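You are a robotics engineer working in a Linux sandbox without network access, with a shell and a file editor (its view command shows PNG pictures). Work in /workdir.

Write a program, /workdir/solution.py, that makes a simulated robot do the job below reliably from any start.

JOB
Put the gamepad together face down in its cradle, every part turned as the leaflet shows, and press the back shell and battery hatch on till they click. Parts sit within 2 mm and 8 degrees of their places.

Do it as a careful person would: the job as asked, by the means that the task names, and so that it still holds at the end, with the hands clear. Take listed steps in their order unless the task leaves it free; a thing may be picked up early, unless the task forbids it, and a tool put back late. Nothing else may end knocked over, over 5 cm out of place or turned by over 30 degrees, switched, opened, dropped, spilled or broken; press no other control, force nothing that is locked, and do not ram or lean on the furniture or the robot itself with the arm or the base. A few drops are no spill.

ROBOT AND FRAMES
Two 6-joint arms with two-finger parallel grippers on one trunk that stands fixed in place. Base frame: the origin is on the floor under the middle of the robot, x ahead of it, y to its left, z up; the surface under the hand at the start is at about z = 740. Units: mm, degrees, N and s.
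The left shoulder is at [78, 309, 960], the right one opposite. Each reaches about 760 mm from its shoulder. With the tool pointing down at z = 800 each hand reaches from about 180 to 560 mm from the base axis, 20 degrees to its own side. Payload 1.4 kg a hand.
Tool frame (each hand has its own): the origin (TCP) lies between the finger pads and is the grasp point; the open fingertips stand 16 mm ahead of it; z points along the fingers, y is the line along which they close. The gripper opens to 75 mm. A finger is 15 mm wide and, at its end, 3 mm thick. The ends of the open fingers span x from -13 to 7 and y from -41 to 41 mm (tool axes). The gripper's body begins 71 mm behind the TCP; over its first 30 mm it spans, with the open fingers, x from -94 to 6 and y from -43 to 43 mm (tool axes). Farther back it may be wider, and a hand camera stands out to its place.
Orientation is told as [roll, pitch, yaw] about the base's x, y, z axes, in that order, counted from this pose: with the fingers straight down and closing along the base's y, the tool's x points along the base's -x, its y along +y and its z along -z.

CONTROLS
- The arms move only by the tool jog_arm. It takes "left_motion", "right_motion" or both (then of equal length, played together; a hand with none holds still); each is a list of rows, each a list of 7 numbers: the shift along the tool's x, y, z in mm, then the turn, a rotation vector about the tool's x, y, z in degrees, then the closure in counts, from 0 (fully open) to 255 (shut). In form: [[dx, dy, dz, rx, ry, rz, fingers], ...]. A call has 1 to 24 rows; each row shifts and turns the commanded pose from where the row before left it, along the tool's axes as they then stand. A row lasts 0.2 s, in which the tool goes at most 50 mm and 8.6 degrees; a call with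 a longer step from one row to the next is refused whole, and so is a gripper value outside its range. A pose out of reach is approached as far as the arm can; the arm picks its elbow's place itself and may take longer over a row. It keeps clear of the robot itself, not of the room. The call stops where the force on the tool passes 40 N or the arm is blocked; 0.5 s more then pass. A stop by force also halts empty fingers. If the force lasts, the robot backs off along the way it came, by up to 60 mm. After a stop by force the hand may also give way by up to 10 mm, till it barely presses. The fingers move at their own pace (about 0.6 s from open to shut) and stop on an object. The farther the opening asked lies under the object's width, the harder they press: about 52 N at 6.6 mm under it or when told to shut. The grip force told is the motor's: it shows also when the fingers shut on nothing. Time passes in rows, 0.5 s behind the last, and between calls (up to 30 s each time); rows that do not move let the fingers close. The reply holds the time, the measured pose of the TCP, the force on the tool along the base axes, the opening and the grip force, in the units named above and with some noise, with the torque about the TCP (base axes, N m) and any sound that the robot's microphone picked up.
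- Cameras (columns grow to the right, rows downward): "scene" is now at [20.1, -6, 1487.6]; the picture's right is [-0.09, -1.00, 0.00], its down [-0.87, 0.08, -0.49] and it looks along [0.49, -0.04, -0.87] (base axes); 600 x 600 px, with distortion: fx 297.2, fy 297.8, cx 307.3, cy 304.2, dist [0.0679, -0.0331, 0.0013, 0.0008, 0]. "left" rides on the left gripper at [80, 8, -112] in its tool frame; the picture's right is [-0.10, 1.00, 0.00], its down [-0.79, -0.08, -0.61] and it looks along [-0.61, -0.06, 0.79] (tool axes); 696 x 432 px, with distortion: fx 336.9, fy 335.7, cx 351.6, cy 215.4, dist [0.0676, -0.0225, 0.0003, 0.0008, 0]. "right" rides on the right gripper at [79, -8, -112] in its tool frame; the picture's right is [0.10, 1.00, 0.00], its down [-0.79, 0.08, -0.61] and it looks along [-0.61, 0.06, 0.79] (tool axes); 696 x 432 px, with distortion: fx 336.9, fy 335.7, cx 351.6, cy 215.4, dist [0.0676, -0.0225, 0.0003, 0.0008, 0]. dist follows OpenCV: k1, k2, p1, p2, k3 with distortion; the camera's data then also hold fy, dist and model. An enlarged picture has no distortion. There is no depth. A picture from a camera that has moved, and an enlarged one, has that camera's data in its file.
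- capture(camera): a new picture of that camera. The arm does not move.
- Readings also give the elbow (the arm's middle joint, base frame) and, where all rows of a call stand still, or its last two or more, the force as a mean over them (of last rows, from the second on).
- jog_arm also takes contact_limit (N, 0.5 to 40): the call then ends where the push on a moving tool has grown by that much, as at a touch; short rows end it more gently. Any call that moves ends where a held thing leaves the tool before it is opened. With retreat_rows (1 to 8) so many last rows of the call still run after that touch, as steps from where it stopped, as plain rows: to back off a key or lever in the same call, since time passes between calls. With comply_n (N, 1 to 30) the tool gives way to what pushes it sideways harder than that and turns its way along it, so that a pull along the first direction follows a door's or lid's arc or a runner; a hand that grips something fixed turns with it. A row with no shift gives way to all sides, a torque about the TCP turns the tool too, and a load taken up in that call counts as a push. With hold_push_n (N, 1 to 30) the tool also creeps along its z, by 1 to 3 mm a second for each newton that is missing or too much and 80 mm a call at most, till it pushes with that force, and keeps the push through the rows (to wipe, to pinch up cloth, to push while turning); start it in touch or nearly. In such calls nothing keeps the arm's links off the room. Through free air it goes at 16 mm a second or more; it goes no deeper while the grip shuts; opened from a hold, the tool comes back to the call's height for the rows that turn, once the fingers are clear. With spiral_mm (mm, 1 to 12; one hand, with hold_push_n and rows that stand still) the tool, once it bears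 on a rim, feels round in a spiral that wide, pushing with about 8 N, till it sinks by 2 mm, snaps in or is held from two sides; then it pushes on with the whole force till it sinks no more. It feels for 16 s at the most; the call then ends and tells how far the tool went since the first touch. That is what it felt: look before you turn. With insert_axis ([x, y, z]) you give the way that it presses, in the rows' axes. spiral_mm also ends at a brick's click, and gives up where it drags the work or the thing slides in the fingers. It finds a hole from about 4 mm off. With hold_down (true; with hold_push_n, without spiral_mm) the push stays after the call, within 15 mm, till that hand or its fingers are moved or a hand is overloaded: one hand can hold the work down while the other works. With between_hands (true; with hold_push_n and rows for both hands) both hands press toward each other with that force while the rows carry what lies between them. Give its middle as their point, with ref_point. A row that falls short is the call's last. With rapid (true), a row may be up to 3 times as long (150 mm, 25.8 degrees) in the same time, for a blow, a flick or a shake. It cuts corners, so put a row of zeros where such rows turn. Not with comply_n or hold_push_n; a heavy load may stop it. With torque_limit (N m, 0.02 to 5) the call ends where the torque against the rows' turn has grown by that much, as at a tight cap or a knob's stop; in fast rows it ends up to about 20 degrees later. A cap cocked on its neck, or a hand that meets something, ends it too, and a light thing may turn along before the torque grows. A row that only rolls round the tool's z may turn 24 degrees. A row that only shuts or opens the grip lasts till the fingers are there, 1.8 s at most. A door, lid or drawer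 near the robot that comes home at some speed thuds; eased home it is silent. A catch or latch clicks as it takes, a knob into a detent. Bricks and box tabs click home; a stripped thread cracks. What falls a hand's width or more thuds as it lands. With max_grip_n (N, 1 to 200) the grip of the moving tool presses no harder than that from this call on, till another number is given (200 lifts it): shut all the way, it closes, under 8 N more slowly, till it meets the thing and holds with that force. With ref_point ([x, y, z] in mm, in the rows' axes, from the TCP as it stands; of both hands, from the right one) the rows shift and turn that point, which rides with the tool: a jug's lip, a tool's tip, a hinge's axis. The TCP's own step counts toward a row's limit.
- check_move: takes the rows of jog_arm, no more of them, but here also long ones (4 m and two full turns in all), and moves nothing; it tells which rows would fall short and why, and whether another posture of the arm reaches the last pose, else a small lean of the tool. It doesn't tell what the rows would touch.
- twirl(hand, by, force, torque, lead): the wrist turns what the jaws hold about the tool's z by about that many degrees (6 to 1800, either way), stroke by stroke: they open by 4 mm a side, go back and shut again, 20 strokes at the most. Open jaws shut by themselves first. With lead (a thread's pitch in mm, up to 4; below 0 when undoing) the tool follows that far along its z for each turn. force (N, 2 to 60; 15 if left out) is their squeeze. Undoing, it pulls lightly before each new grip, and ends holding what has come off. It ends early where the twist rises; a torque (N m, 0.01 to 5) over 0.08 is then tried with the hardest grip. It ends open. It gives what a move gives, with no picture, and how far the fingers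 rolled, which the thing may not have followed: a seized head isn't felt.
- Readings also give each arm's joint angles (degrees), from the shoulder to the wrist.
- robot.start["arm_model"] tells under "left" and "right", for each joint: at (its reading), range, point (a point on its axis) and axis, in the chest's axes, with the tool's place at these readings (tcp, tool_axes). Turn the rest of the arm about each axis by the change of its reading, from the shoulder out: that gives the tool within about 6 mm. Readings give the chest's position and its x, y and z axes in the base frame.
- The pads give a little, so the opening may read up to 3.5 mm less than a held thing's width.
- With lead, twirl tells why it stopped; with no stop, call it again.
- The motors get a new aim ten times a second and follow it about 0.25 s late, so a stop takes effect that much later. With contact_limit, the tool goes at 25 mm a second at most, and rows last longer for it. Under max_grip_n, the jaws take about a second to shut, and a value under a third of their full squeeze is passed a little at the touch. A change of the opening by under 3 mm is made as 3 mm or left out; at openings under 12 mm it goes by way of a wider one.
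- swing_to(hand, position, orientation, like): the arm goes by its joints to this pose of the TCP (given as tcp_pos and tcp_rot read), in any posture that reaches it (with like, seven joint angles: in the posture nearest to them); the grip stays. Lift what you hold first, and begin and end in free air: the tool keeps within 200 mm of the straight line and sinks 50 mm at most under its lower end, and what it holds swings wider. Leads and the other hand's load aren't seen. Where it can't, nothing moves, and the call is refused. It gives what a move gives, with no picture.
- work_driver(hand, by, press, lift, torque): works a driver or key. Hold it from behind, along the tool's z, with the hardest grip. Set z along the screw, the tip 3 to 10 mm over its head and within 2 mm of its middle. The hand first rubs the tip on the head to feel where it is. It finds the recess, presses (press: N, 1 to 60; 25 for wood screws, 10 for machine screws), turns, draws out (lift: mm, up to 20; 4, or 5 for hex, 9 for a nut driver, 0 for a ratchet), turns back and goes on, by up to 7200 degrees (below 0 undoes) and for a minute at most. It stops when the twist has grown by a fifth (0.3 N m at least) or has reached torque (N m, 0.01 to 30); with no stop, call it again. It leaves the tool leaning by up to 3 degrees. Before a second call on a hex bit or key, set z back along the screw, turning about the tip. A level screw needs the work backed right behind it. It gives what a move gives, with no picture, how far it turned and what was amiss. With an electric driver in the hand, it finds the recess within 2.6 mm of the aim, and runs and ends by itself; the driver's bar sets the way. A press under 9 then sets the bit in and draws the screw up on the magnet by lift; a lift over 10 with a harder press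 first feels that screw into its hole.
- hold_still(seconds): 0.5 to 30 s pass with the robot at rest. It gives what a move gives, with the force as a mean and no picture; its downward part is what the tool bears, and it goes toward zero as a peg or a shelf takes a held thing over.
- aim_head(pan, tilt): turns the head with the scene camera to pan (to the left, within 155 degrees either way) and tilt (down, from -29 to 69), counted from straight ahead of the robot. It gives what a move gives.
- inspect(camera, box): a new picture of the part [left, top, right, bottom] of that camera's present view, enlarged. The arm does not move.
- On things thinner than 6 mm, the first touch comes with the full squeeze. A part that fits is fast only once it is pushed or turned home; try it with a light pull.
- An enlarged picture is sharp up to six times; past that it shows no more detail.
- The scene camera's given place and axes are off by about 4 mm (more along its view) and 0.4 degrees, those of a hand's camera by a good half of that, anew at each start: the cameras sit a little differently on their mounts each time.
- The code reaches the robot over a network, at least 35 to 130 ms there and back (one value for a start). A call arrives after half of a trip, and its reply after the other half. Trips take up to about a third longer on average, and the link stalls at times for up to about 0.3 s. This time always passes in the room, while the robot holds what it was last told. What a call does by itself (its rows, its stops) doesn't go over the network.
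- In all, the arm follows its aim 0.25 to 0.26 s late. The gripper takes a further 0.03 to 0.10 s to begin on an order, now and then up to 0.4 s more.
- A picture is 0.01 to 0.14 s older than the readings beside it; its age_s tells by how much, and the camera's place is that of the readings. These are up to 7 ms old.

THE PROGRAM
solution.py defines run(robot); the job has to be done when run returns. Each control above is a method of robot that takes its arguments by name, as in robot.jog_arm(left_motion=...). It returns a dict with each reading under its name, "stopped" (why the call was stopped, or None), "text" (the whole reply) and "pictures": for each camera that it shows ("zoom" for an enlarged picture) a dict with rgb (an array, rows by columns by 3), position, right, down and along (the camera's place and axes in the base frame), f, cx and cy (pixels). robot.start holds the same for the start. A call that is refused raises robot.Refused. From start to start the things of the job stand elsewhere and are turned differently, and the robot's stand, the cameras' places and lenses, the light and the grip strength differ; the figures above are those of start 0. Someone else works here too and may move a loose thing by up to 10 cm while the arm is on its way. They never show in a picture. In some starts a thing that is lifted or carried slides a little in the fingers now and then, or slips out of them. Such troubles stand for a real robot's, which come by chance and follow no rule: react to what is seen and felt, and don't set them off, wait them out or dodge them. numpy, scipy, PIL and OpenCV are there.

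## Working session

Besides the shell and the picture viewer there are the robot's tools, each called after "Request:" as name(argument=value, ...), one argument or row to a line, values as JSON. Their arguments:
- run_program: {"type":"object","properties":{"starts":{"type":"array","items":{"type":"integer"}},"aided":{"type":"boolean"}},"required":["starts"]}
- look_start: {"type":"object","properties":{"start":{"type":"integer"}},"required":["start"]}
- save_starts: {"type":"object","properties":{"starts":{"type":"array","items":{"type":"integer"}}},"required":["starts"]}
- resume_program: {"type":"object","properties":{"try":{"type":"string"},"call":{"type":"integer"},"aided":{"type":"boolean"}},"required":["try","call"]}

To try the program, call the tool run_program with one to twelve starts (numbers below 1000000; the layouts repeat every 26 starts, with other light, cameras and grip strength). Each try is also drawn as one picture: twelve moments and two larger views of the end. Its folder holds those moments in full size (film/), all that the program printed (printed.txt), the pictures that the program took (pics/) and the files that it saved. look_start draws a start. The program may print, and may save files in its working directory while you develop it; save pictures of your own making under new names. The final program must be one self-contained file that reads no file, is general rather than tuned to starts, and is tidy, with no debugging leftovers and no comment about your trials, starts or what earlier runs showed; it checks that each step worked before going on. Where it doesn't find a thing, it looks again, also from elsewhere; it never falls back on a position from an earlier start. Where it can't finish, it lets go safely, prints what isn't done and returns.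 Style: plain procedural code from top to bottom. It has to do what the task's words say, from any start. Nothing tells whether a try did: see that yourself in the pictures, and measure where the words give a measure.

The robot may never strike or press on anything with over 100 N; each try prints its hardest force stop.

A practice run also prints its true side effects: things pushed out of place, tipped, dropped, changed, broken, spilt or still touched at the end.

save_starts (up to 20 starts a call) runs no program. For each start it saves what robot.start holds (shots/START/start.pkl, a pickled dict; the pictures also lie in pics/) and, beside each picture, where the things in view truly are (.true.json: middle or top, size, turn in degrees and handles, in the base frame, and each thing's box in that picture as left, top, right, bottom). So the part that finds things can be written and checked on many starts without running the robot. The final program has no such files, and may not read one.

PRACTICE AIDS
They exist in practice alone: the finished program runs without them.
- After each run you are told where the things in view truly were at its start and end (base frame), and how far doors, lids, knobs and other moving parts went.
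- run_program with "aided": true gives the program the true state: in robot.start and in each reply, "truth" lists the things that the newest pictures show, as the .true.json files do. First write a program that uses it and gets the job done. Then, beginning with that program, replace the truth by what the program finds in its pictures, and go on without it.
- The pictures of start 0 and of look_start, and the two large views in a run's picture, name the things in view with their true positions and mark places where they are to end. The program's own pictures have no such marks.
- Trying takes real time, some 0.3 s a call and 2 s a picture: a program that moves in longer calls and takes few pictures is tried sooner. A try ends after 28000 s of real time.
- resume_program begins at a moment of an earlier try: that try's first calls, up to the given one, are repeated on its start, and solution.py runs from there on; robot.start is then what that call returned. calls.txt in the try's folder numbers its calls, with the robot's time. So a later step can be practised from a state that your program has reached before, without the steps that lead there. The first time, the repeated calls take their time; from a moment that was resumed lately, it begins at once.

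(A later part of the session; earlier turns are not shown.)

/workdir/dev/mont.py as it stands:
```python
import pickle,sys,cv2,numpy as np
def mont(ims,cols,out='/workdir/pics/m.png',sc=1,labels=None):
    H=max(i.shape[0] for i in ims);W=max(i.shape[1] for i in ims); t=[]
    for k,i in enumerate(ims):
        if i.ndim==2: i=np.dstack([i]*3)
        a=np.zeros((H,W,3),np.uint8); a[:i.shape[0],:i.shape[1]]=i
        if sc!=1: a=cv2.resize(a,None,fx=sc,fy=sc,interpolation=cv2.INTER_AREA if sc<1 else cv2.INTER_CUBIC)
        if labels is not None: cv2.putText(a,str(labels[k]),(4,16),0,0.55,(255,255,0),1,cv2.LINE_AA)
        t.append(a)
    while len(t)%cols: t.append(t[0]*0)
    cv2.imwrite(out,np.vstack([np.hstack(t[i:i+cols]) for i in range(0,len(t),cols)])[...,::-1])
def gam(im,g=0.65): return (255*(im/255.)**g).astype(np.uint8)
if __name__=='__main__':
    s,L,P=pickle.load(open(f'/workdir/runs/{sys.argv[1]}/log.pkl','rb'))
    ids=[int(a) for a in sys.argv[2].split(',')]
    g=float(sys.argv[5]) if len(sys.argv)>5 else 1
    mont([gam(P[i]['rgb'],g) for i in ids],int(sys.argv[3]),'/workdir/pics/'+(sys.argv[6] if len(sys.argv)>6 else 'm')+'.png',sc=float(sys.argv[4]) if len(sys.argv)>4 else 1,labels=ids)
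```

```bash
cd /workdir; cat src/i_find.py src/j_plan.py src/k_move.py
```

```text
# ---------------------------------------------------------------- finding parts

def balance(view):
    """Learn a camera's colour cast from the mat."""
    grid = np.mgrid[-105:170:5, -330:330:5].reshape(2, -1).T
    pixels = project(view, carry(STATION['cradle'], level(grid, MAT - PLATE)))
    colours = sample(smooth(view), pixels[((pixels > 0) & (pixels < view['size'])).all(1)])[:, 0]
    colours = colours[colours[:, 1] > 1.15 * colours[:, 0]]
    lit = colours[colours[:, 1] >= np.percentile(colours[:, 1], 40)]
    STATION['gain', view['camera']] = np.float32(COLOURS['mat'] / np.median(lit, axis=0))


def likeness(camera, colours, wanted):
    """How well colours in a picture agree with a wanted one (0 to 1), allowing for shade and gloss."""
    wanted = np.log(np.float32(wanted) + 12)
    difference = np.log(colours * STATION['gain', camera] + 12) - wanted
    shade, vividness = difference.mean(-1, keepdims=True), norm(wanted - wanted.mean(-1, keepdims=True))
    hue = norm(difference - shade) / (0.09 + 0.25 * vividness)
    return np.exp(-0.5 * (hue ** 2 + (shade[..., 0] / 0.55) ** 2))


def colour_match(kind, T, view, others=()):
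    """How well the picture has a part's colours where the part would show them."""
    sight = carry(inv(T), view['pose'][:3, 3]) - kind['skin']
    facing = (kind['normals'] * sight).sum(1) / norm(sight)
    weights = np.maximum(facing - 0.25, 0) * (0.3 + np.maximum(kind['normals'] @ T[2, :3], 0)) * kind['tints'].any(1)
    seen = np.nonzero(weights)[0]
    seen = seen[in_sight(kind['model'], T, view, kind['skin'][seen], others)]
    if len(seen) < 3:
        return 0
    colours = sample(smooth(view), project(view, carry(T, kind['skin'][seen])))[:, 0]
    return np.average(likeness(view['camera'], colours, kind['tints'][seen]), weights=weights[seen])


def reduced(view, factor):
    if ('reduced', factor) not in view:
        rgb = cv2.resize(view['rgb'], None, fx=1 / factor, fy=1 / factor, interpolation=cv2.INTER_AREA)
        view['reduced', factor] = dict(camera=view['camera'], rgb=rgb, f=view['f'] / factor, size=np.array(rgb.shape[1::-1]),
                                       centre=(view['centre'] + 0.5) / factor - 0.5)
    view['reduced', factor].update(pose=view['pose'], blockers=view['blockers'])
    return view['reduced', factor]


def reduction(model, scale):
    """How far a picture can be reduced for a rough search."""
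    return max(1, round(scale * (model['radius'] / 10) ** 0.6 / 2.4))


def pixels_per_mm(view, point):
    return view['f'] / ((point - view['pose'][:3, 3]) @ view['pose'][:3, 2])


def lying(kind, R, view, point, floor=None):
    """The pose, on the line of sight to a point, at which a part turned by R lies on the ground."""
    pixel, skin, floor = project(view, point), kind['skin'] @ R.T, STATION['floor'] if floor is None else floor
    point = on_level(view, pixel, MAT - skin[:, 2].min())[0]
    for _ in range(2):
        point = on_level(view, pixel, (height_at(floor, skin + point) - skin[:, 2]).max())[0]
    return frame(R, point)


def ranked(pairs):
    return sorted(pairs, key=lambda pair: -pair[0])


def usualness(kind, T):
    """Most parts lie the right way up, and few of the others lean."""
    upright = (T[2, :3] @ kind['symmetries'][:, :3, 2].T).max()
    resting = (T[2, :3] @ kind['symmetries'][:, :3, :3] @ kind['lies'][:, 2].T).max()
    return 1 if upright > 0.985 else 0.9 if resting > 0.985 else 0.82


def judge(kind, T, view, prior, others=(), reaches=(4, 2.5), expected=None):
    """Fit a part in one picture and score the result by its edges and colours."""
    T, support, _ = fit(kind['model'], T, [view], prior, others, reaches, expected, gap=3)
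    return support * (0.25 + 0.75 * np.sqrt(colour_match(kind, T, view, others))), T


def recognise(kind, view, poses, reach, doubt, others=()):
    """Try poses up to `reach` mm from where a part is thought to be, and lean the best ones. Gives a
    score and a pose."""
    model, scale = kind['model'], pixels_per_mm(view, poses[0][:3, 3])
    factor = reduction(model, scale)
    small, tilt_doubt = reduced(view, factor), min(scale / 2, 6)
    prior = belief(doubt, doubt, doubt, tilt_doubt, tilt_doubt, 20)

    def judged(results, view, *reaches):
        results = [judge(kind, T, view, prior, others, *reaches) for _, T in results]
        return ranked((score * usualness(kind, T), T) for score, T in results)

    def best_of(poses, reach, count):
        rests = {}
        for start in poses:
            T, votes = slide(model, start, small, reach, others, 1 + (scale / factor > 1.7))
            sight = T[:3, 3] - view['pose'][:3, 3]
            T = at(*sight * (start[2, 3] - T[2, 3]) / min(sight[2], -0.3 * norm(sight))) @ T
            rests.setdefault(tuple(T[2, :3].round()), []).append((votes * usualness(kind, T), T))
        slid = [(votes * (0.3 + colour_match(kind, T, small, others)), T)
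                for rest in rests.values() for votes, T in ranked(rest)[:3]]
        return judged(ranked(slid)[:count], small)

    results = best_of(poses, reach, 6)
    if results[0][0] > 0.2:
        leans = np.vstack([level(circle(0, 0, 14, 6), 0), level(circle(0, 0, 28, 6), 0), [(0, 0, 6), (0, 0, -6)]])
        results += best_of([shifted(T, np.r_[0, 0, 0, lean]) for _, T in results[:2] for lean in leans], 3, 3)
    return judged(ranked(results)[:3], view, (2 * factor + 1, factor + 2, 2.5)[factor == 1:])[0]


def silhouettes(view, bodies):
    mask = np.zeros(view['rgb'].shape[:2], np.uint8)
    for model, T in bodies:
        for piece in model['solids']:
            corners = np.int32(project(view, carry(T, piece['points'])).clip(-3000, 3000))
            cv2.fillConvexPoly(mask, cv2.convexHull(corners), 1)
    return mask


def candidates(kind, views, known):
    """Places where the head camera sees a new patch of a part's colour and size, the likeliest first."""
    found, radius = [], min(kind['model']['radius'], 40)
    for view in views:
        small = reduced(view, 2)
        scale, new = small['f'] / 850, 1 - widened(silhouettes(small, known), 2)
        like = likeness('scene', smooth(small), COLOURS[kind['colour']]) * new
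        inner, outer = (cv2.GaussianBlur(like, (0, 0), k * radius * scale) for k in (0.35, 1.1))
        edges = edge_map(small, 1) * new[..., None]
        edges = cv2.GaussianBlur(np.dstack([edges, norm(edges)]), (0, 0), 0.6 * radius * scale)
        response = (inner - 0.5 * outer) * np.minimum((edges[..., 2] - norm(edges[..., :2])) * radius / 1.5, 1)
        peaks = (response == widened(response, int(radius * scale))) & (response > 0.01)
        found += zip(response[peaks], on_level(small, np.argwhere(peaks)[:, ::-1].reshape(-1, 2), MAT + 10))
    places = []
    for _, point in ranked(found):
        x, y, _ = carry(inv(STATION['cradle']), point)
        if -205 < x < 262 and -440 < y < 345 and all(norm(point - other) > radius for other in places):
            places.append(point)
    return places


def overlap(heights, kind, T):
    return np.mean(height_at(heights, carry(T, kind['skin'])) > 0)


def missing(name, parts):
    """How many more parts of a kind are needed than there are in a list."""
    return sum(step == name for step, _ in STEPS[len(PLACED):]) - sum(part['name'] == name for part in parts)


def survey(robot, names, in_shell=False):
    """Look the work place over with the head camera for the loose parts of these kinds."""
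    for hand in SIDE:
        park(robot, hand)
    views = [snap(robot, 'scene', carry(STATION['cradle'], [x, y, 0])) for x in (-80, 140) for y in (240, 40, -160, -340)]
    LOOSE[:] = [part for part in LOOSE if part['name'] not in names]
    claimed, seen = STATION['fixed'] * (STATION['fixed'] > PLATE + (20 if in_shell else -0.5)), []
    for part in LOOSE:
        stamp(claimed, part['kind']['model']['solids'], part['pose'])
    known = [(part['kind']['model'], part['pose']) for part in LOOSE] + [(TRUNK, at())]
    known += [(gripper(75), tool_pose(hand)) for hand in SIDE] + [(CRADLE, STATION['cradle'])] * (not in_shell)
    known += [(part['kind']['model'], STATION['cradle'] @ part['pose']) for part in PLACED if part['name'] == names[0]] if in_shell else []
    for name in [name for name in KINDS if name in names]:
        kind, radius = KINDS[name], KINDS[name]['model']['radius']
        sure = 0.56 if radius < 30 else 0.43
        mistaken = [place for other, place in MISTAKEN if other == name]
        for point in candidates(kind, views, known)[:8 + len(mistaken)]:
            if missing(name, LOOSE + [part for part in seen if part['score'] > sure]) <= 0:
                break
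            view = min(views, key=lambda v: abs(project(v, point) - v['size'] / 2).max())
            if radius > 50 or abs(project(view, point) - 300).max() + 1.2 * radius * pixels_per_mm(view, point) > 300:
                view = snap(robot, 'scene', point, 1.6 * radius)
            poses = [lying(kind, R, view, point) for R in kind['lies']]
            score, T = recognise(kind, view, poses, min(radius * 0.7, 14) + radius ** 2 / 130, 2)
            T = lying(kind, T[:3, :3], view, T[:3, 3])
            score *= 0.6 ** sum(norm(T[:3, 3] - place) < radius for place in mistaken)
            note('candidate', name, view=view, items=[(kind['model'], T)], score=score, T=T, colour=colour_match(kind, T, view))
            if not any(part['score'] > score and norm(T[:3, 3] - part['pose'][:3, 3]) < radius / 2 for part in seen):
                seen = [part for part in seen if part['name'] != name or norm(T[:3, 3] - part['pose'][:3, 3]) > radius / 2]
                seen.append(dict(name=name, kind=kind, pose=T, score=score))
        known += [(kind['model'], part['pose']) for part in seen if part['name'] == name and part['score'] > sure]
    for part in sorted(seen, key=lambda p: -p['score']):
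        if missing(part['name'], LOOSE) > 0 and part['score'] * (1 - overlap(claimed, part['kind'], part['pose'])) > 0.2:
            LOOSE.append(part)
            stamp(claimed, part['kind']['model']['solids'], part['pose'])
# ---------------------------------------------------------------- choosing grasps

HOVER, REGRASP = 30, 5
STAGING_AREAS = np.array([(390, 230), (370, 0), (390, -230)])


def clearance_maps(heights):
    return heights, widened(heights, 2), widened(heights, 6)


def gap_for(width, spare):
    return np.clip(width + spare, 13, 75)


def effort(hand, tools, openings, slack, drop, maps):
    """How unwelcome each tool pose is, and how far it must rise to clear its surroundings. It may rise by
    `slack` along the part, and by `drop` more if the part is let go that much early."""
    size, tools = tools.shape[:-2], tools.reshape(-1, 4, 4)
    openings, slack = (np.broadcast_to(values, size).ravel() for values in (openings, slack))
    costs, lifts = np.full(len(tools), np.inf), np.zeros(len(tools))
    k = np.nonzero(tools[:, 2, 2] < -0.55)[0]
    q = joints_for(hand, tools[k])
    room = np.minimum(leeway(q), leeway(joints_for(hand, raised(tools[k], HOVER + 4))))
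    k, strain = k[room > 3], 5 * np.exp(-room[room > 3] / 10) + 0.04 * (70 - q[room > 3, 2]).clip(0)
    lift = lift_needed(maps[2], tools[k], BODY_POINTS, openings[k]) + 3
    k, strain, lift = (values[lift < slack[k] + drop + 2] for values in (k, strain, lift))
    lift = np.maximum(lift_needed(maps[0], tools[k], TIP_POINTS, openings[k]) + 0.6, lift.clip(0))
    crowding = np.clip(lift_needed(maps[1], tools[k], TIP_POINTS, openings[k]) + 0.6 - lift, 0, 5)
    lean, slant = np.degrees(np.arccos(np.clip([-tools[k, 2, 2], -tools[k, 2, :3] @ SIGHT], -1, 1)))
    excess = lift - slack[k] - drop
    costs[k] = ((lean / 35) ** 2 + (slant / 50) ** 2 + strain + 0.25 * crowding + 0.12 * lift +
                0.2 * (lift - slack[k]).clip(0) + np.where(excess > 2, np.inf, 3 * excess.clip(0)))
    lifts[k] = np.minimum(lift, slack[k] + drop + 0.7)
    return costs.reshape(size), lifts.reshape(size)


def grasp_effort(hand, kind, poses, spare, drop, maps):
    """`effort` for each grasp of a part at a pose, or at each of several."""
    return effort(hand, poses[..., None, :, :] @ kind['grasps'], gap_for(kind['width'], spare), kind['slack'], drop, maps)


def seat_effort(hand, kind, seat, maps):
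    """The effort of seating a part that is held with each grasp, turned whichever way is allowed."""
    costs, lifts = grasp_effort(hand, kind, seat, 3.5, kind['drop'], maps)
    best = np.take_along_axis(kind['twins'], costs[kind['twins']].argmin(0)[None], 0)[0]
    return costs[best], lifts[best]


def staging_poses(part, heights):
    """For each way a part can lie, free places on the mat near each arm, between them and near the part."""
    kind = part['kind']
    spots = carry(STATION['cradle'], level(np.mgrid[-104:175:10, -335:340:10].reshape(2, -1).T, MAT - PLATE))
    uneven = widened(np.uint8(abs(heights - MAT) > 0.5), 3 if kind['model']['radius'] > 30 else 15)
    spots, poses = spots[height_at(uneven, spots) == 0], []
    for R in kind['lies']:
        skin = kind['skin'] @ R.T
        free = spots[height_at(uneven, spots[:, None] + skin[::1 if kind['model']['radius'] > 30 else 8]).max(1) == 0]
        if len(free):
            nearest = {norm(free[:, :2] - area).argmin() for area in [*STAGING_AREAS, part['pose'][:2, 3]]}
            poses += [frame(R, free[k] - [0, 0, skin[:, 2].min()]) for k in nearest]
    if not poses:
        raise Failure('there is no free place on the mat')
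    return np.array(poses)


def stopovers(part, seat):
    """Poses in which a part can be put down to be gripped anew, the effort from each of them to its seat,
    and for each hand and grasp the least effort by way of them."""
    kind, maps = part['kind'], clearance_maps(obstacle_map(part, False))
    poses = staging_poses(part, maps[0])
    direct = {hand: seat_effort(hand, kind, seat, maps)[0] for hand in SIDE}
    takes, puts = {}, {}
    for hand in SIDE:
        costs = grasp_effort(hand, kind, poses, 6, 0, maps)[0]
        takes[hand] = functools.reduce(np.minimum, (costs[:, twin] for twin in kind['twins']))
        turns_ = takes[hand].reshape(len(poses), -1, 72)
        puts[hand] = np.min([np.roll(turns_, k, 2) + 0.4 * abs(k) for k in range(-2, 3)], 0).reshape(len(poses), -1)
    onward = direct
    for _ in range(3):
        rests = REGRASP + np.min([(takes[hand] + kind['cost'] + onward[hand]).min(1) for hand in SIDE], 0)
        detour = {hand: (puts[hand] + rests[:, None]).min(0) for hand in SIDE}
        onward = {hand: np.minimum(direct[hand], detour[hand]) for hand in SIDE}
    return poses, rests, detour


def plan(part, seat):
    """The best way to pick a part up: the hand, the tool's pose, the part's width there, and whether the
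    part can then go straight to its seat."""
    kind, options = part['kind'], []
    here, there = clearance_maps(obstacle_map(part)), clearance_maps(obstacle_map(part, False))
    tools, picks = part['pose'] @ kind['grasps'], {}
    for hand in SIDE:
        costs, lifts = grasp_effort(hand, kind, part['pose'], 6, 0, here)
        way = np.nan_to_num(abs(joints_for(hand, tools) - ARMS[hand]['q']).max(1))
        picks[hand] = costs + kind['cost'] + 0.8 * np.tanh(way / 40), lifts
        onward, higher = seat_effort(hand, kind, seat, there)
        options.append((picks[hand][0] + onward, np.maximum(lifts, np.minimum(higher, kind['slack'])), hand, True))
    if min(option[0].min() for option in options) > REGRASP + 5:
        detour = stopovers(part, seat)[2]
        options += [(picks[hand][0] + detour[hand], picks[hand][1], hand, False) for hand in SIDE]
    costs, lifts, hand, direct = min(options, key=lambda option: option[0].min())
    k = costs.argmin()
    if np.isinf(costs[k]):
        raise Failure(f'no grasp reaches the {part["name"]}')
    note('plan', part['name'], hand, direct, cost=costs[k], pick=picks[hand][0][k], lift=lifts[k], width=kind['width'][k], q=joints_for(hand, tools[k]), lean=np.degrees(np.arcsin(tools[k][2, :2])))
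    return hand, raised(tools[k], lifts[k]), kind['width'][k], direct


def best_place(hand, poses, rests, tilts, drop):
    """Of these poses for the held part, the easiest: its effort, the pose, and from how high to let go."""
    arm = ARMS[hand]
    part, held = arm['held'], arm['held']['in_hand']
    tipped = frame(rotation(np.outer(tilts, held[1, :3])))
    poses = poses[:, None, None] @ part['kind']['symmetries'][:, None] @ tipped
    costs, lifts = effort(hand, poses @ inv(held), gap_for(part['width'], 3.5), 0, drop, clearance_maps(obstacle_map()))
    costs += np.reshape(rests, (-1, 1, 1)) + 0.08 * np.abs(tilts)
    k = np.unravel_index(costs.argmin(), costs.shape)
    return costs[k], poses[k], lifts[k]


# ---------------------------------------------------------------- moving about

def clearance(hand, tools, heights):
    """How far the hand, with what it holds, would have to rise to be over the map."""
    arm, points = ARMS[hand], [BODY_POINTS, TIP_POINTS[::9]]
    if arm['held']:
        points.append(np.insert(carry(arm['held']['in_hand'], arm['held']['kind']['skin'][::3]), 3, 0, axis=1))
    return lift_needed(heights, tools, np.vstack(points), arm['opening'])


def overhead(hand, T, heights):
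    """Joint angles from a pose straight up till it is over the map, as far as the arm reaches."""
    lift = max(clearance(hand, T, heights)[0], 0)
    steps = [h for h in (6, *range(16, 200, 16)) if h < lift + 8] if lift else []
    poses = itertools.takewhile(lambda P: leeway(joints_for(hand, P)) > 1, (raised(T, h) for h in steps))
    return [exact_joints(hand, P) for P in poses]


def travel(robot, hand, goal, target=None):
    """Rise clear of everything, cross over and come straight down to a pose."""
    arm, heights = ARMS[hand], widened(obstacle_map(target), 20) + 10
    up = [arm['q']] + overhead(hand, tool_pose(hand), heights)
    down = overhead(hand, goal, heights)[::-1] + [exact_joints(hand, goal)]
    way = norm(offset(forward(hand, up[-1]), forward(hand, down[0]))[:3])
    across = up[-1] + (down[0] - up[-1]) * easing(max(way / 30, abs(up[-1] - down[0]).max() / 5.2))
    lifts = np.zeros(len(across))
    for _ in range(35):
        poses = [corrected(hand, q, arm['correction']) for q in across - np.outer(lifts, SHOULDER)]
        low = clearance(hand, poses, heights) > 3
        if not low.any():
            break
        lifts += low
    across[:, 1] -= np.minimum(np.maximum.accumulate(lifts), np.maximum.accumulate(lifts[::-1])[::-1])
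    follow(robot, hand, up[1:] + list(across) + down, learn=True)


def park(robot, hand):
    """Take a hand up and out to its side, clear of the other hand and of the head camera's view."""
    if abs(PARKED[hand] - ARMS[hand]['q']).max() > 5:
        travel(robot, hand, corrected(hand, PARKED[hand], ARMS[hand]['correction']))


def visit(robot, hand, goal, target=None):
    """Travel with the other hand out of the way."""
    park(robot, 'left' if hand == 'right' else 'right')
    travel(robot, hand, goal, target)


def rise(robot, hand, height):
    T = tool_pose(hand)
    while height > 0 and leeway(joints_for(hand, raised(T, height))) < 1:
        height -= 3
    glide(robot, hand, [raised(T, height / 6), raised(T, height)], 12)
```

```bash
cd /workdir; cat src/l_handle.py
```

```text
# ---------------------------------------------------------------- looking at parts with a hand's camera

def surroundings(part=None):
    """The models and poses of everything that may hide a part."""
    bodies = [(FIXTURES, STATION['cradle']), (SHELL, STATION['shell'])]
    bodies += [(other['kind']['model'], STATION['shell'] @ other['pose']) for other in PLACED]
    return bodies + [(other['kind']['model'], other['pose']) for other in LOOSE if other is not part]


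def forget(part):
    LOOSE[:] = [other for other in LOOSE if other is not part]


def lookout(part, turn):
    """A hand, and a pose for it that gives its camera a steep view of a part."""
    point, radius = part['pose'][:3, 3], part['kind']['model']['radius']
    heights, options = widened(obstacle_map(part), 15) + 8, []
    for hand, pitch, farther in itertools.product(SIDE, range(-5, 50, 5), (0, 25, 50)):
        bearing = np.degrees(np.arctan2(point[1] - 300 * SIDE[hand], point[0] - 60))
        for share in (1, 0.5, 0):
            T = viewpoint(point, bearing + turn * share, pitch, 180 + 1.2 * radius + farther, 15 + radius / 14)
            q = joints_for(hand, T)
            if leeway(q) > 8:
                at_work = abs(PARKED[hand] - ARMS[hand]['q']).max() > 5
                cost = pitch + farther / 3 + abs(turn) * (1 - share) - 12 * at_work - SIDE[hand] * point[1] / 15
                options.append((-cost - 3 * max(clearance(hand, T, heights)[0], 0), (hand, T)))
    if not options:
        raise Failure(f'the {part["name"]} is out of reach')
    return ranked(options)[0][1]


def grounded(part, T, view, score):
    """A part's size tells its distance and its tilt only roughly, so set it onto what bears it."""
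    kind = part['kind']
    ups = (kind['lies'][:, 2] @ kind['symmetries'][:, :3, :3]).reshape(-1, 3) @ T[:3, :3].T
    tilt = np.degrees(np.cross(ups[ups[:, 2].argmax()], [0, 0, 1]))
    floors = -widened(-STATION['floor'], 2), widened(obstacle_map(part, False), 1)
    if norm(tilt) < 10:
        flats = [lying(kind, rotation(tilt) @ T[:3, :3], view, T[:3, 3], floor) for floor in floors + (None,)]
        flat = min(flats, key=lambda P: abs(P[2, 3] - T[2, 3]))
        flat_score, flat = judge(kind, flat, view, belief(2, 2, 0.1, 0.2, 0.2, 10), surroundings(part), (8, 4, 2.5))
        note('  flat', score=flat_score, free=score, tilt=tilt, dz=flat[2, 3] - T[2, 3])
        if flat_score > 0.88 * score:
            return flat
    low, high = (lying(kind, T[:3, :3], view, T[:3, 3], floor) for floor in floors)
    return sorted([low, T, high], key=lambda P: P[2, 3])[1]


def examine(robot, hand, part, doubt, any_way_up=True):
    """Find a loose part, up to `doubt` mm from where it is thought to be. Tells whether it is there."""
    kind, point = part['kind'], part['pose'][:3, 3]
    view = snap(robot, hand, point, kind['model']['radius'] + doubt)
    poses = [part['pose']] + [lying(kind, R, view, point) for R in kind['lies'] if any_way_up]
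    score, T = recognise(kind, view, poses, doubt, 3, surroundings(part))
    if score > 0.3:
        T = grounded(part, T, view, score)
    note('examine', part['name'], view=view, items=[(kind['model'], T)], score=score, off=offset(T, part['pose']), T=T, up=T[2, :3])
    if score > 0.3:
        part['pose'] = T
    return score > 0.3


def find(robot, name, seat):
    """A loose part of this kind, seen from close by."""
    for attempt in range(6):
        parts = [part for part in LOOSE if part['name'] == name]
        if parts:
            part = min(parts, key=lambda p: norm(p['pose'][:3, 3] - seat[:3, 3]) - 1000 * p.get('handled', 0))
            for turn in (0, 45):
                hand, T = lookout(part, turn)
                visit(robot, hand, T, part)
                if ARMS[hand]['opening'] < 70:
                    set_fingers(robot, hand, 75)
                if examine(robot, hand, part, 14):
                    return part
            MISTAKEN.append((name, part['pose'][:3, 3]))
        survey(robot, {step for step, _ in STEPS[len(PLACED):]} if attempt % 2 == 0 else [name], attempt % 2)
    raise Failure(f'no {name} was found')


def cross_turn(view, T, others):
    """By how much the direction pad's cross is turned from a pose that fits its disc."""
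    prior = belief(0.1, 0.1, 0.1, 0.2, 0.2, 3, axes=T[:3, :3])
    fits = [fit(CROSS, T @ at(yaw=yaw), [view], prior, others, (6, 3), gap=3) for yaw in range(-42, 48, 6)]
    P, support, _ = max(fits, key=lambda f: f[1])
    note('  cross', view=view, items=[(CROSS, P)], supports=np.array([f[1] for f in fits]), turn=rotvec((inv(T) @ P)[:3, :3])[2])
    return at(yaw=rotvec((inv(T) @ P)[:3, :3])[2] if support > 0.3 else 0)


def locate_held(view, hand, others=()):
    """Measure how the held part sits in the fingers. What the picture cannot tell is taken from how it was
    gripped, unless it has clearly slid. Tells whether the part was seen."""
    part, T = ARMS[hand]['held'], tool_pose(hand)
    if ARMS[hand]['opening'] < part['width'] - 5:
        raise Failure(f'the {part["name"]} slipped out of the fingers')
    kind, last = part['kind'], T @ part['in_hand']
    factor = reduction(kind['model'], pixels_per_mm(view, last[:3, 3]))
    small, pinch, reaches = reduced(view, factor), at(*carry(T, PINCH)), (2 * factor + 1, factor + 2, 2.5)
    firm, loose = (belief(*spreads, axes=T[:3, :3], pivot=pinch[:3, 3] - last[:3, 3])
                   for spreads in ((0.8, 0.4, 0.5, 0.8, 2, 0.8), (1.5, 0.6, 2, 1.5, 6, 1.5)))
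    starts = [last, slide(kind['model'], last, small, 1.5, others)[0]]
    score, P = ranked(judge(kind, P, view, firm, others, reaches, T @ part['gripped']) for P in starts)[0]
    turned = [pinch @ frame(rotation(angle * T[:3, 1])) @ inv(pinch) @ last for angle in (0, -10, 10, -22, 22)]
    results = ranked(judge(kind, slide(kind['model'], Q, small, 8, others)[0], small, loose, others) for Q in turned)
    free_score, Q = ranked(judge(kind, Q, view, loose, others, reaches) for _, Q in results[:2])[0]
    note('held', view=view, items=[(kind['model'], P), (kind['model'], Q)], score=score, off=offset(inv(T) @ P, part['gripped']), free=free_score, slid=offset(inv(T) @ Q, part['gripped']))
    if free_score > 1.4 * score + 0.05:
        score, P, part['gripped'] = free_score, Q, inv(T) @ Q
        note('SLID')
    if score > 0.2:
        turn = cross_turn(view, P, others) if part['name'] == 'direction pad' else at()
        part.update(in_hand=inv(T) @ P @ turn, gripped=part['gripped'] @ turn)
    return score > 0.2


def locate_base(view, doubt, others):
    """Refine the pose of the front shell, on the back shell once that is on."""
    model, local, hiding = SHELL, at(), [(part['kind']['model'], STATION['shell'] @ part['pose']) for part in PLACED]
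    for k, part in enumerate(PLACED):
        if part['name'] == 'back shell':
            model, local, hiding = part['kind']['model'], part['pose'], hiding[k + 1:]
    expected = shifted(STATION['cradle'], offset(STATION['shell'], STATION['cradle']) * [1, 1, 0, 0, 0, 1]) @ local
    prior, others = belief(doubt, doubt, 0.2, 0.2, 0.2, 0.3), hiding + others
    scale = pixels_per_mm(view, expected[:3, 3])
    starts = [expected, slide(model, expected, view, 2 + 2 * doubt, others, max(1, round(scale / 3)))[0]]
    fits = [fit(model, T, [view], prior, others, (max(0.8 * scale, 4), 4, 2.5), expected) for T in starts]
    T, support, _ = max(fits, key=lambda f: f[1])
    note('base', view=view, items=[(model, T)], support=support, off=offset(T, expected), total=offset(T @ inv(local), STATION['cradle']))
    if support > 0.25:
        STATION['shell'] = T @ inv(local)


# ---------------------------------------------------------------- picking and placing

def held_pose(hand):
    return tool_pose(hand) @ ARMS[hand]['held']['in_hand']


def widest_gap(grasp, width, heights):
    """How far to open the fingers for a grasp: as wide as leaves them well clear of everything."""
    gaps = gap_for(width, np.array([12, 9, 6]))
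    clear = lift_needed(widened(heights, 2), [grasp] * 3, TIP_POINTS, gaps) < 0
    return gaps[np.argmax(clear | [False, False, True])]


def pick(robot, part, seat):
    """Grip a part and lift it. Gives the hand, and whether the grasp suits the seat."""
    kind = part['kind']
    for look in range(4):
        hand, grasp, width, direct = plan(part, seat)
        change = offset(raised(grasp, HOVER), tool_pose(hand))
        if look and norm(change[:3]) < 10 and norm(change[3:]) < 17:
            break
        visit(robot, hand, raised(grasp, HOVER), part)
        set_fingers(robot, hand, 75)
        if not examine(robot, hand, part, 7, False):
            raise Failure(f'the {part["name"]} is not where it was')
    else:
        raise Failure(f'no grasp of the {part["name"]} was settled on')
    arm, weights = ARMS[hand], np.array([0.4, 0.4, 0.4, 0.05, 0.05, 0.05])
    set_fingers(robot, hand, widest_gap(grasp, width, obstacle_map(part)))
    glide(robot, hand, [raised(grasp, 20), raised(grasp, 14)], 6, learn=True)
    line_up(robot, hand, raised(grasp, 14), PINCH, weights / 2, 2)
    glide(robot, hand, [on_arc(hand, grasp, 2.5)], 4, learn=True)
    for _ in range(3):
        angle = line_up(robot, hand, grasp, PINCH, weights, 2)
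        if angle < 0.08:
            break
        dip(robot, hand, angle)
    view = snap(robot, hand, part['pose'][:3, 3], kind['model']['radius'] + 5)
    note('before closing', view=view, items=[(kind['model'], part['pose'])], off=offset(tool_pose(hand), grasp), gap=arm['opening'])
    if (tool_pose(hand) - grasp)[2, 3] > 2.5:
        raise Failure(f'the fingers met something on their way to the {part["name"]}')
    nominal, actual = inv(grasp) @ part['pose'], inv(tool_pose(hand)) @ part['pose']
    gripped = shifted(nominal, offset(actual, nominal) * [1, 0, 1, 0, 1, 0])
    set_fingers(robot, hand, 0, max_grip_n=kind['force'])
    note('closed', arm['opening'], width, force=arm['reply'][hand + '_grip_force'])
    part.update(in_hand=gripped, gripped=gripped, width=width, handled=1)
    if not width - 4.5 < arm['opening'] < width + 2.5:
        let_go(robot, hand, part)
        raise Failure(f'the fingers did not close on the {part["name"]}')
    forget(part)
    arm['held'] = part
    rise(robot, hand, HOVER)
    return hand, check_held(robot, hand) and direct


def check_held(robot, hand):
    radius = ARMS[hand]['held']['kind']['model']['radius']
    return locate_held(snap(robot, hand, held_pose(hand)[:3, 3], radius + 8), hand)


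def let_go(robot, hand, part):
    """Open the fingers just enough, and take them straight up."""
    arm = ARMS[hand]
    if arm['held']:
        part['pose'], arm['held'] = held_pose(hand), None
        LOOSE.append(part)
    set_fingers(robot, hand, gap_for(max(part['width'], arm['opening']), 3.5), rows=2)
    rise(robot, hand, HOVER)
    set_fingers(robot, hand, 75)


def sink(robot, hand, level_of, lift):
    """Lower the held part straight down till it is `lift` over a pose, or will go no further."""
    for _ in range(3):
        way = held_pose(hand)[2, 3] - level_of[2, 3] - lift
        note('  sink', way)
        if way < 0.7:
            return
        glide(robot, hand, [raised(tool_pose(hand), -min(way, 12))], 2.5)


def put_down(robot, hand, seat):
    """Lay the held part on the mat so that it can be gripped better."""
    part = ARMS[hand]['held']
    poses, rests, _ = stopovers(part, seat)
    cost, pose, lift = best_place(hand, poses, rests.clip(0, 100), (-10, -5, 0, 5, 10), 3)
    if np.isinf(cost):
        raise Failure(f'there is no place to put the {part["name"]} down')
    lift = max(lift, MAT + 0.3 - carry(pose, part['kind']['skin'])[:, 2].min())
    note('put down', cost=cost, pose=pose, lift=lift)
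    visit(robot, hand, raised(pose, lift + 12) @ inv(part['in_hand']))
    check_held(robot, hand)
    sink(robot, hand, pose, lift)
    let_go(robot, hand, part)


def observe(robot, hand, seat, doubt):
    """Measure the held part and the shell in one picture. Tells whether both were seen."""
    model, T = ARMS[hand]['held']['kind']['model'], held_pose(hand)
    view = snap(robot, hand, [T[:3, 3], (STATION['shell'] @ seat)[:3, 3]], max(model['radius'] + 6, 22))
    locate_base(view, doubt, [(model, T)])
    seen = locate_held(view, hand, surroundings()[1:])
    note('observed', offset(held_pose(hand), STATION['shell'] @ seat))
    return seen


def insert(robot, hand, seat):
    """Lower the held part into its place, given in the shell's frame, and let it go. Tells whether it went in."""
    part = ARMS[hand]['held']
    kind, entry = part['kind'], part['kind']['entry']
    cost, pose, lift = best_place(hand, (STATION['shell'] @ seat)[None], 0, (0,), kind['drop'] + 2)
    note('insert', part['name'], cost=cost, lift=lift, q=joints_for(hand, pose @ inv(part['in_hand'])))
    if np.isinf(cost):
        return False
    seat, lever = inv(STATION['shell']) @ pose, np.radians(kind['lever'])
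    weights = np.array([1, 1, 1, 0.1 + lever / 3, 0.1 + lever / 3, 0.02 + lever])
    tip = inv(seat)[:3, :3] @ [0, 0, kind['skin'][:, 2].min()]

    def goal(height):
        return at(*aside, height) @ STATION['shell'] @ seat @ inv(part['in_hand'])

    aside = 0, 0
    visit(robot, hand, goal(entry + 12))
    if not observe(robot, hand, seat, 2):
        return False
    for aside in ((0, 0), (0, 0), (1.2, 0), (-1.2, 0), (0, 1.2), (0, -1.2)):
        glide(robot, hand, [goal(entry + 8), on_arc(hand, goal(entry), 4.5)], 4, learn=True)
        for _ in range(2):
            observe(robot, hand, seat, 0.7)
            angle = line_up(robot, hand, goal(entry), carry(part['in_hand'], tip), weights)
        dip(robot, hand, angle + 0.2)
        note('dipped', offset(held_pose(hand), STATION['shell'] @ seat))
        sink(robot, hand, STATION['shell'] @ seat, lift)
        observe(robot, hand, seat, 0.7)
        if (held_pose(hand) - STATION['shell'] @ seat)[2, 3] < max(lift + 1.5, entry - 3, kind['proud'] + 1):
            let_go(robot, hand, part)
            return True
        note('BLOCKED')
        rise(robot, hand, 10)
    return False


def check_seat(robot, hand, part, seat):
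    """Whether a part that was let go lies in its place."""
    kind = part['kind']
    view = snap(robot, hand, (STATION['shell'] @ seat)[:3, 3], max(kind['model']['radius'] + 8, 22))
    locate_base(view, 1, [(kind['model'], STATION['shell'] @ seat)])
    place = min(STATION['shell'] @ seat @ kind['symmetries'], key=lambda P: norm(offset(P, part['pose'])[3:]))
    others, prior = surroundings(part), belief(1, 1, 0.1, 0.5, 0.5, 3)
    score, T = recognise(kind, view, [place, raised(place, 4)], 6, 1, others)
    levelled = frame(place[:3, :3], on_level(view, project(view, T[:3, 3]), place[2, 3])[0])
    fits = [judge(kind, P, view, prior, others, reaches, place) for P in (place, levelled) for reaches in ((10, 5, 2.5), (4, 2.5))]
    home_score, P = ranked(fits)[0]
    note('SEAT', part['name'], view=view, items=[(kind['model'], P)], score=home_score, off=offset(P, place), free=score, free_off=offset(T, place))
    part['pose'] = T
    return home_score > max(0.72 * score, 0.2) and norm(offset(P, place)[:3]) < 1.3


def press(robot, point):
    """Press straight down on a point with shut fingertips. Gives the hand, and whether something clicked."""
    leaning = np.array([tool(point, yaw, pitch) for yaw in range(-180, 180, 15) for pitch in range(-30, 35, 5)])
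    tools, maps = leaning @ at(-1.5, 0, -16), clearance_maps(obstacle_map())
    efforts = {hand: effort(hand, tools, 0, 3, 0, maps) for hand in SIDE}
    hand = min(SIDE, key=lambda hand: efforts[hand][0].min())
    k = efforts[hand][0].argmin()
    T = raised(tools[k], efforts[hand][1][k])
    note('press', hand, cost=efforts[hand][0][k], lift=efforts[hand][1][k], q=joints_for(hand, T), lean=np.degrees(np.arcsin(T[2, :2])))
    visit(robot, hand, raised(T, 25))
    set_fingers(robot, hand, 0, max_grip_n=15)
    glide(robot, hand, [raised(T, 10)], 5)
    line_up(robot, hand, raised(T, 10), PINCH, np.array([0.4, 0.4, 0.4, 0.05, 0.05, 0.05]), 2)
    glide(robot, hand, [raised(T, -1)], 3)
    checkpoint('touch')
    return hand, push(robot, hand)


def push(robot, hand):
    arm = ARMS[hand]
    for force in (20, 30):
        down = -read_pose(arm['reply'], hand)[2, :3]
        command(robot, hand, [inverse(hand, arm['aim'])] * 20, hold_push_n=force, insert_axis=down.tolist())
        note('pushed', force, arm['reply']['text'], tool=tool_pose(hand))
        clicked = 'click' in arm['reply']['text']
        if clicked:
            break
    rise(robot, hand, HOVER)
    note('risen', tool=tool_pose(hand))
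    set_fingers(robot, hand, 75)
    return clicked


def recover(robot):
    """After a mishap: raise the hands, and note where a part that has slipped out should lie."""
    for hand, arm in ARMS.items():
        part = arm['held']
        if part:
            set_fingers(robot, hand, 0, rows=4)
        if part and arm['opening'] < part['width'] - 5:
            part['pose'], arm['held'] = held_pose(hand), None
            part['pose'][2, 3] += lift_needed(obstacle_map(), part['pose'], part['kind']['skin'])[0]
            LOOSE.append(part)
        if tool_pose(hand)[2, 3] < PLATE + 70:
            rise(robot, hand, HOVER)
        if not arm['held']:
            set_fingers(robot, hand, 75)


def fit_part(robot, name, seat):
    """Find a part and put it into its place; where that goes wrong, begin again."""
    for _ in range(10):
        STATION['shell'] = STATION['cradle']
        try:
            for hand in SIDE:
                if ARMS[hand]['held']:
                    put_down(robot, hand, STATION['shell'] @ seat)
            part = find(robot, name, STATION['shell'] @ seat)
            hand, direct = pick(robot, part, STATION['shell'] @ seat)
            if not (direct and insert(robot, hand, seat)):
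                continue
            if part['kind']['proud']:
                checkpoint('lying' + name[:4])
                hand, clicked = press(robot, carry(STATION['shell'] @ seat, part['kind']['crown']))
            if check_seat(robot, hand, part, seat):
                forget(part)
                PLACED.append(dict(part, pose=seat))
                return
            note('NOT SEATED')
        except Failure as trouble:
            note('TROUBLE', trouble)
            recover(robot)
    raise Failure(f'the {name} could not be fitted')
```

```bash
cd /workdir/dev; cat nt.sh; ./nt.sh 027.3 190 300 '  step|candidate' | cut -c1-260
```

```text
#!/bin/bash
# nt.sh RUN.START from to [filter-out regex]
r=${1%.*}; s=${1#*.}
awk -v a=$2 -v b=$3 '{c=substr($1,2)+0} c>=a&&c<=b' /workdir/runs/${r}_start$s/notes.txt | grep -vE "^c[0-9]+ +(step|candidate${4:+|$4}) " | cut -c1-${W:-200}
c193 base #67 support=0.72 off=[0.53 0.25 0.02 0.01 -0.03 0.14] total=[-0.44 0.01 0.02 0.01 -0.03 0.98]
c193 held #67 score=0.42 off=[0.94 -0.07 0.15 -0.01 0.83 -0.01] free=0.44 slid=[-1.04 -0.19 0.37 0.13 -14.36 -0.03]
c193 observed [0.08 -0.72 8.22 -0.17 -0.72 -1.25]
c199 dipped [0.14 0.45 7.05 0.23 -0.8 -1.23]
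c199   sink 4.27
c200   sink 1.40
c201   sink -1.01
c202 base #68 support=0.64 off=[-0.23 0.06 -0.1 -0.12 -0.01 0.07] total=[-0.67 0.07 -0.1 -0.12 -0.01 1.05]
c202 held #68 score=0.29 off=[0.93 -0.08 0.15 0.01 0.78 0] free=0.33 slid=[2.66 0.56 -0.63 -0.21 8.52 -0.18]
c202 observed [0.64 0.36 1.54 0.32 -1.04 -1.3]
c206 base #69 support=0.70 off=[0.44 0.07 0.06 0.08 -0 -0.06] total=[-0.23 0.14 0.06 0.08 -0 0.98]
c206 SEAT purple button #69 score=0.42 off=[-0.09 -0.1 0 -0.02 0.03 -0.05] free=0.52 free_off=[-0.6 -0.59 4.21 -2.27 3.32 7.51]
c206 STEP menu button
c208   flat score=0.67 free=0.73 tilt=[1.99 -3.53 0] dz=2.32
c208 examine menu button #70 score=0.73 off=[0.66 3.28 -1.3 0.44 0.58 0.27] T=[441.92 219.43 763.32 -0 0.01 -0.27] up=[-0 -0 1]
c208 plan menu button left True cost=3.54 pick=1.37 lift=1.51 width=15.00 q=[-13.71 36.76 103.18 27.75 86.94 -11.67] lean=[-9.99 -0]
c211   flat score=0.34 free=0.50 tilt=[0.21 2.98 -0] dz=3.10
c211 examine menu button #71 score=0.50 off=[1.82 -0.65 -2.94 -0.21 -2.99 -0.2] T=[443.74 218.78 760.38 -0.2 -2.98 -0.47] up=[0.05 -0 1]
c211 plan menu button left True cost=3.34 pick=1.17 lift=1.51 width=15.00 q=[-13.99 35.17 106.86 22.7 86.43 -11.66] lean=[-12.98 -0.19]
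c218 before closing #72 off=[0.6 0.11 -0 0.01 0.07 0.12] gap=26.90
c219 closed 14.30 15.00 force=13.50
c221 held #73 score=0.29 off=[1.63 0.14 0.44 -0.11 1.8 0.06] free=0.34 slid=[0.98 0.09 1.54 -0.07 3.35 0.19]
c221 insert menu button cost=1.87 lift=0.00 q=[-38.87 64.41 51.41 52.06 82.37 -36.55]
c223 base #74 support=0.56 off=[-0.3 0.62 -0.14 -0.18 0.17 0.67] total=[-0.3 0.62 -0.14 -0.18 0.17 0.67]
c223 held #74 score=0.32 off=[1.69 0.08 0.38 -0.11 1.48 0.08] free=0.36 slid=[10.18 2.2 3.48 -0.42 24.04 -0.53]
c223 observed [1.8 -1.91 18.75 0.21 -0.57 -0.46]
c225 base #75 support=0.65 off=[1.44 -0.13 0.19 -0.07 -0.08 0.32] total=[1.15 0.49 0.19 -0.07 -0.08 1]
c225 held #75 score=0.31 off=[1.75 0.11 0.32 -0.14 1.81 0.03] free=0.31 slid=[2.66 0.06 -0.73 -0.16 9.42 0.48]
c225 observed [-3.27 0.54 9.82 -0.02 0.82 -0.43]
c228 base #76 support=0.69 off=[-0.83 0.3 -0.01 -0.02 -0.01 0.09] total=[0.32 0.79 -0.01 -0.02 -0.01 1.08]
c228 held #76 score=0.30 off=[1.61 0.11 0.45 -0.07 0.7 0.05] free=0.53 slid=[-3.91 -0.3 -1.92 0.07 -21.48 0.03]
c228 SLID
c228 observed [7.92 -2.19 14.99 -0.44 -23.74 -0.92]
c234 dipped [-0.13 -0.16 10.6 -7.66 -16.37 0.18]
c234   sink 10.60
c235   sink 10.10
c236   sink 9.58
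c238 base #77 support=0.46 off=[-2.47 -1.25 -0.13 0 -0.08 -0.01] total=[-2.15 -0.47 -0.13 -0 -0.08 1.07]
c238 held #77 score=0.22 off=[-0.26 -0.02 -0.08 -0.09 -0.12 0.16] free=0.27 slid=[-0.29 0.79 -0.8 -0.95 -14.63 0.93]
c238 observed [2.4 -1.02 8.45 -8.2 -16.23 0.04]
c238 BLOCKED
c239 TROUBLE a pose is out of reach
c242 put down cost=8.17 pose=[386.98 2.73 756.1 0 0 45] lift=0.30
c244 held #78 score=0.16 off=[-0.47 -0 -0.13 -0.07 -0.39 0.11] free=0.39 slid=[5.03 0.75 2.73 -2.05 24.85 0.81]
c244 SLID
c244   sink 11.13
c245   sink 1.49
c246   sink 1.24
c252   flat score=0.62 free=0.63 tilt=[0.13 1.79 -0] dz=1.46
c252 examine menu button #79 score=0.63 off=[3.8 5.75 -2.77 108.84 105.41 96.92] T=[387.85 4.2 754.47 -100.68 -41.96 -100.68] up=[1 0 -0]
c252 plan menu button left False cost=15.32 pick=4.91 lift=1.86 width=15.00 q=[-35.69 53.05 78.71 51.9 123.76 102.79] lean=[-35 0]
c256   flat score=0.61 free=0.58 tilt=[0.71 -0.64 0] dz=0.69
c256 examine menu button #80 score=0.58 off=[0.49 -1.57 -0 -0.02 0.01 -0.37] T=[388.34 2.63 754.47 -100.94 -41.69 -100.91] up=[1 0 -0]
c256 plan menu button left False cost=15.73 pick=5.32 lift=1.87 width=15.00 q=[-35.82 53.48 77.89 52.46 123.75 103.09] lean=[-35.02 0]
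c263 before closing #81 off=[-0.69 0.26 1.13 -0.18 -0.23 0.03] gap=26.90
c264 closed 14.30 15.00 force=13.60
c266 held #82 score=0.43 off=[1.07 -0.05 0.07 0.13 -0.42 -0.12] free=0.45 slid=[1.52 -0 -0.65 0.31 -0.17 -0.22]
c266 put down cost=10.44 pose=[376.98 2.78 756.1 -13.09 -3.46 -149.5] lift=0.41
c269 held #83 score=0.68 off=[1.05 -0.01 0.12 0.12 -0.43 -0.12] free=0.71 slid=[1.39 0.02 -0.44 0.37 -0.25 -0.21]
c269   sink 10.62
c270   sink 2.37
c271   sink 2.21
c278   flat score=0.67 free=0.61 tilt=[-1.27 2.84 0] dz=1.18
c278 examine menu button #84 score=0.61 off=[3.94 6.03 -4.15 -39.82 68.92 -0.1] T=[380.12 7.93 754.48 -110.07 -30.08 -110.04] up=[1 0 -0]
c278 plan menu button left False cost=19.06 pick=1.28 lift=0.00 width=15.00 q=[-38.7 50.92 81.12 45.04 89.57 -67.65] lean=[0.02 -0]
c281   flat score=0.38 free=0.40 tilt=[-2.39 4.77 0] dz=-2.36
c281 examine menu button #85 score=0.40 off=[1.93 -1.02 0.01 0.03 -0.02 0.89] T=[382.05 6.91 754.49 -109.49 -30.82 -109.5] up=[1 -0 0]
c281 plan menu button left False cost=18.14 pick=0.60 lift=0.13 width=15.00 q=[-36.81 53.44 77.51 48.02 94.17 -66.56] lean=[4.99 0.01]
c287 before closing #86 off=[0.2 -0.16 -0.25 -0.13 -0.09 -0.02] gap=20.10
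c288 closed 14.30 15.00 force=15.70
c290 held #87 score=0.34 off=[1.32 0.09 0.2 -0.06 -0.22 0.12] free=0.37 slid=[1.78 0.16 -0.55 -0.41 0.57 0.52]
c290 put down cost=17.57 pose=[386.98 2.73 754.47 23.51 -87.75 23.51] lift=0.30
c293 held #88 score=0.63 off=[1.31 0.21 0.14 -0.14 -0.21 0.28] free=0.68 slid=[1.93 0.21 -0.95 -0.15 -5.88 0.78]
c293   sink 12.82
c294   sink -0.23
c299   flat score=0.65 free=0.64 tilt=[0.72 -1.43 0] dz=0.91
c299 examine menu button #89 score=0.64 off=[-1.83 2.36 -0.07 -0.37 -0.23 -0.74] T=[382.84 7.43 754.48 22.73 -87.85 22.75] up=[1 -0 0]
c299 plan menu button left True cost=10.59 pick=5.56 lift=2.91 width=15.00 q=[-66.56 57.84 90.06 34.5 44.85 83.77] lean=[44.95 0]
```

```bash
cd /workdir/dev; cat mm.py; python3 mm.py 3 0.75 027.3:73,75,76 027.3:73r,75r,76r
```

```text
from off import *
# usage: mm.py cols scale run:ids run:ids ... (id with r suffix = raw)
ims=[];labs=[]
for a in sys.argv[3:]:
    run,ids=a.split(':'); L=Log(run if '_' in run else run.replace('.','_start'))
    for i in ids.split(','):
        raw=i.endswith('r'); i=i.rstrip('r')
        for n in range(int(i.split('-')[0]),int(i.split('-')[-1])+1):
            ims.append(draw(L[n],[] if raw else L.items(n))); labs.append(f"{run[-2:]}:{n}")
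H=max(i.shape[0] for i in ims); W=max(i.shape[1] for i in ims)
mont([cv2.copyMakeBorder(i,0,H-i.shape[0],0,W-i.shape[1],0) for i in ims],int(sys.argv[1]),sc=float(sys.argv[2]),labels=labs)
```

View /workdir/dev/pics/m.png

```text
The path /workdir/dev/pics/m.png does not exist. Please provide a valid path.
```

```bash
cd /workdir/dev; cat off.py; ls /workdir/pics | tail -3
```

```text
import os; os.environ['OMP_NUM_THREADS']=os.environ['OPENBLAS_NUM_THREADS']='1'
import lib, pickle, glob, json, sys, time
from lib import *
from mont import mont, gam
np.set_printoptions(precision=2,suppress=True,linewidth=220)
for f in glob.glob('/workdir/pics/m*.png'): os.remove(f) if time.time()-os.path.getmtime(f)>45 else 0
def rundir(run): return run if run.startswith('/') else glob.glob(f'/workdir/runs/{run}*')[0]
class Log:
    def __init__(s,run):
        s.dir=rundir(run); s.d=pickle.load(open(s.dir+'/log.pkl','rb')); s.views=s.d['views']; s.notes=s.d['notes']; s.files=sorted(glob.glob(s.dir+'/pics/*_zoom.png'),key=lambda f:int(os.path.basename(f).split('_')[0]))
    def __getitem__(s,n):
        v=dict(s.views[n]); v['rgb']=cv2.imread(s.files[n])[...,::-1].copy()
        v['blockers']=[(gripper(v['opening']),v['tool'])] if 'tool' in v else []
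        return v
    def items(s,n):
        M={'shell':SHELL,'holes':SHELL_HOLES,**{k:v['model'] for k,v in getattr(lib,'KINDS',{}).items()}}
        return [(M[name],T) for m,w,its in s.notes if m==n for name,T in its if name in M]
    def restore(s):
        for h,a in s.d['arms'].items(): ARMS[h]=dict(a,held=None)
        STATION.update(s.d['station'])
def draw(view,items,g=0.7,others=(),im=None):
    im=gam(view['rgb'],g) if im is None else im; cols=[(255,0,0),(0,255,255),(255,255,0),(255,0,255)]
    for k,(M,T) in enumerate(items):
        P,D=edge_points(M,T,view,others,gap=4,most=1200)
        if len(P):
            for u,v in project(view,carry(T,P)): cv2.circle(im,(int(round(u*16)),int(round(v*16))),8,cols[k%4],-1,cv2.LINE_AA,4)
    return im
def p6(T): return np.r_[T[:3,3],rotvec(T[:3,:3])]
def ortho(view,T,z,xr,yr,s=5,g=0.6,grid=10):
    """x up, y left"""
    xs=np.arange(xr[1],xr[0],-1/s); ys=np.arange(yr[1],yr[0],-1/s); Y,X=np.meshgrid(ys,xs)
    uv=project(view,carry(T,np.c_[X.ravel(),Y.ravel(),np.full(X.size,z)])).reshape(*X.shape,2).astype(np.float32)
    im=gam(cv2.remap(view['rgb'],uv,None,cv2.INTER_CUBIC),g)
    for x in range(int(np.ceil(xr[0]/grid))*grid,xr[1],grid):
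        for y in range(int(np.ceil(yr[0]/grid))*grid,yr[1],grid):
            cv2.drawMarker(im,(int((yr[1]-y)*s),int((xr[1]-x)*s)),(255,0,0) if x and y else (0,255,255),cv2.MARKER_CROSS,5)
    return im
if __name__=='__main__':
    L=Log(sys.argv[1]); ids=[]
    for a in sys.argv[2].split(','): ids+=list(range(int(a.split('-')[0]),int(a.split('-')[-1])+1))
    cols=int(sys.argv[3]) if len(sys.argv)>3 else 3; sc=float(sys.argv[4]) if len(sys.argv)>4 else 0.66
    mont([draw(L[i],L.items(i) if len(sys.argv)<=5 else []) for i in ids],cols,sc=sc,labels=ids)
a1.png
a2.png
m.png
```

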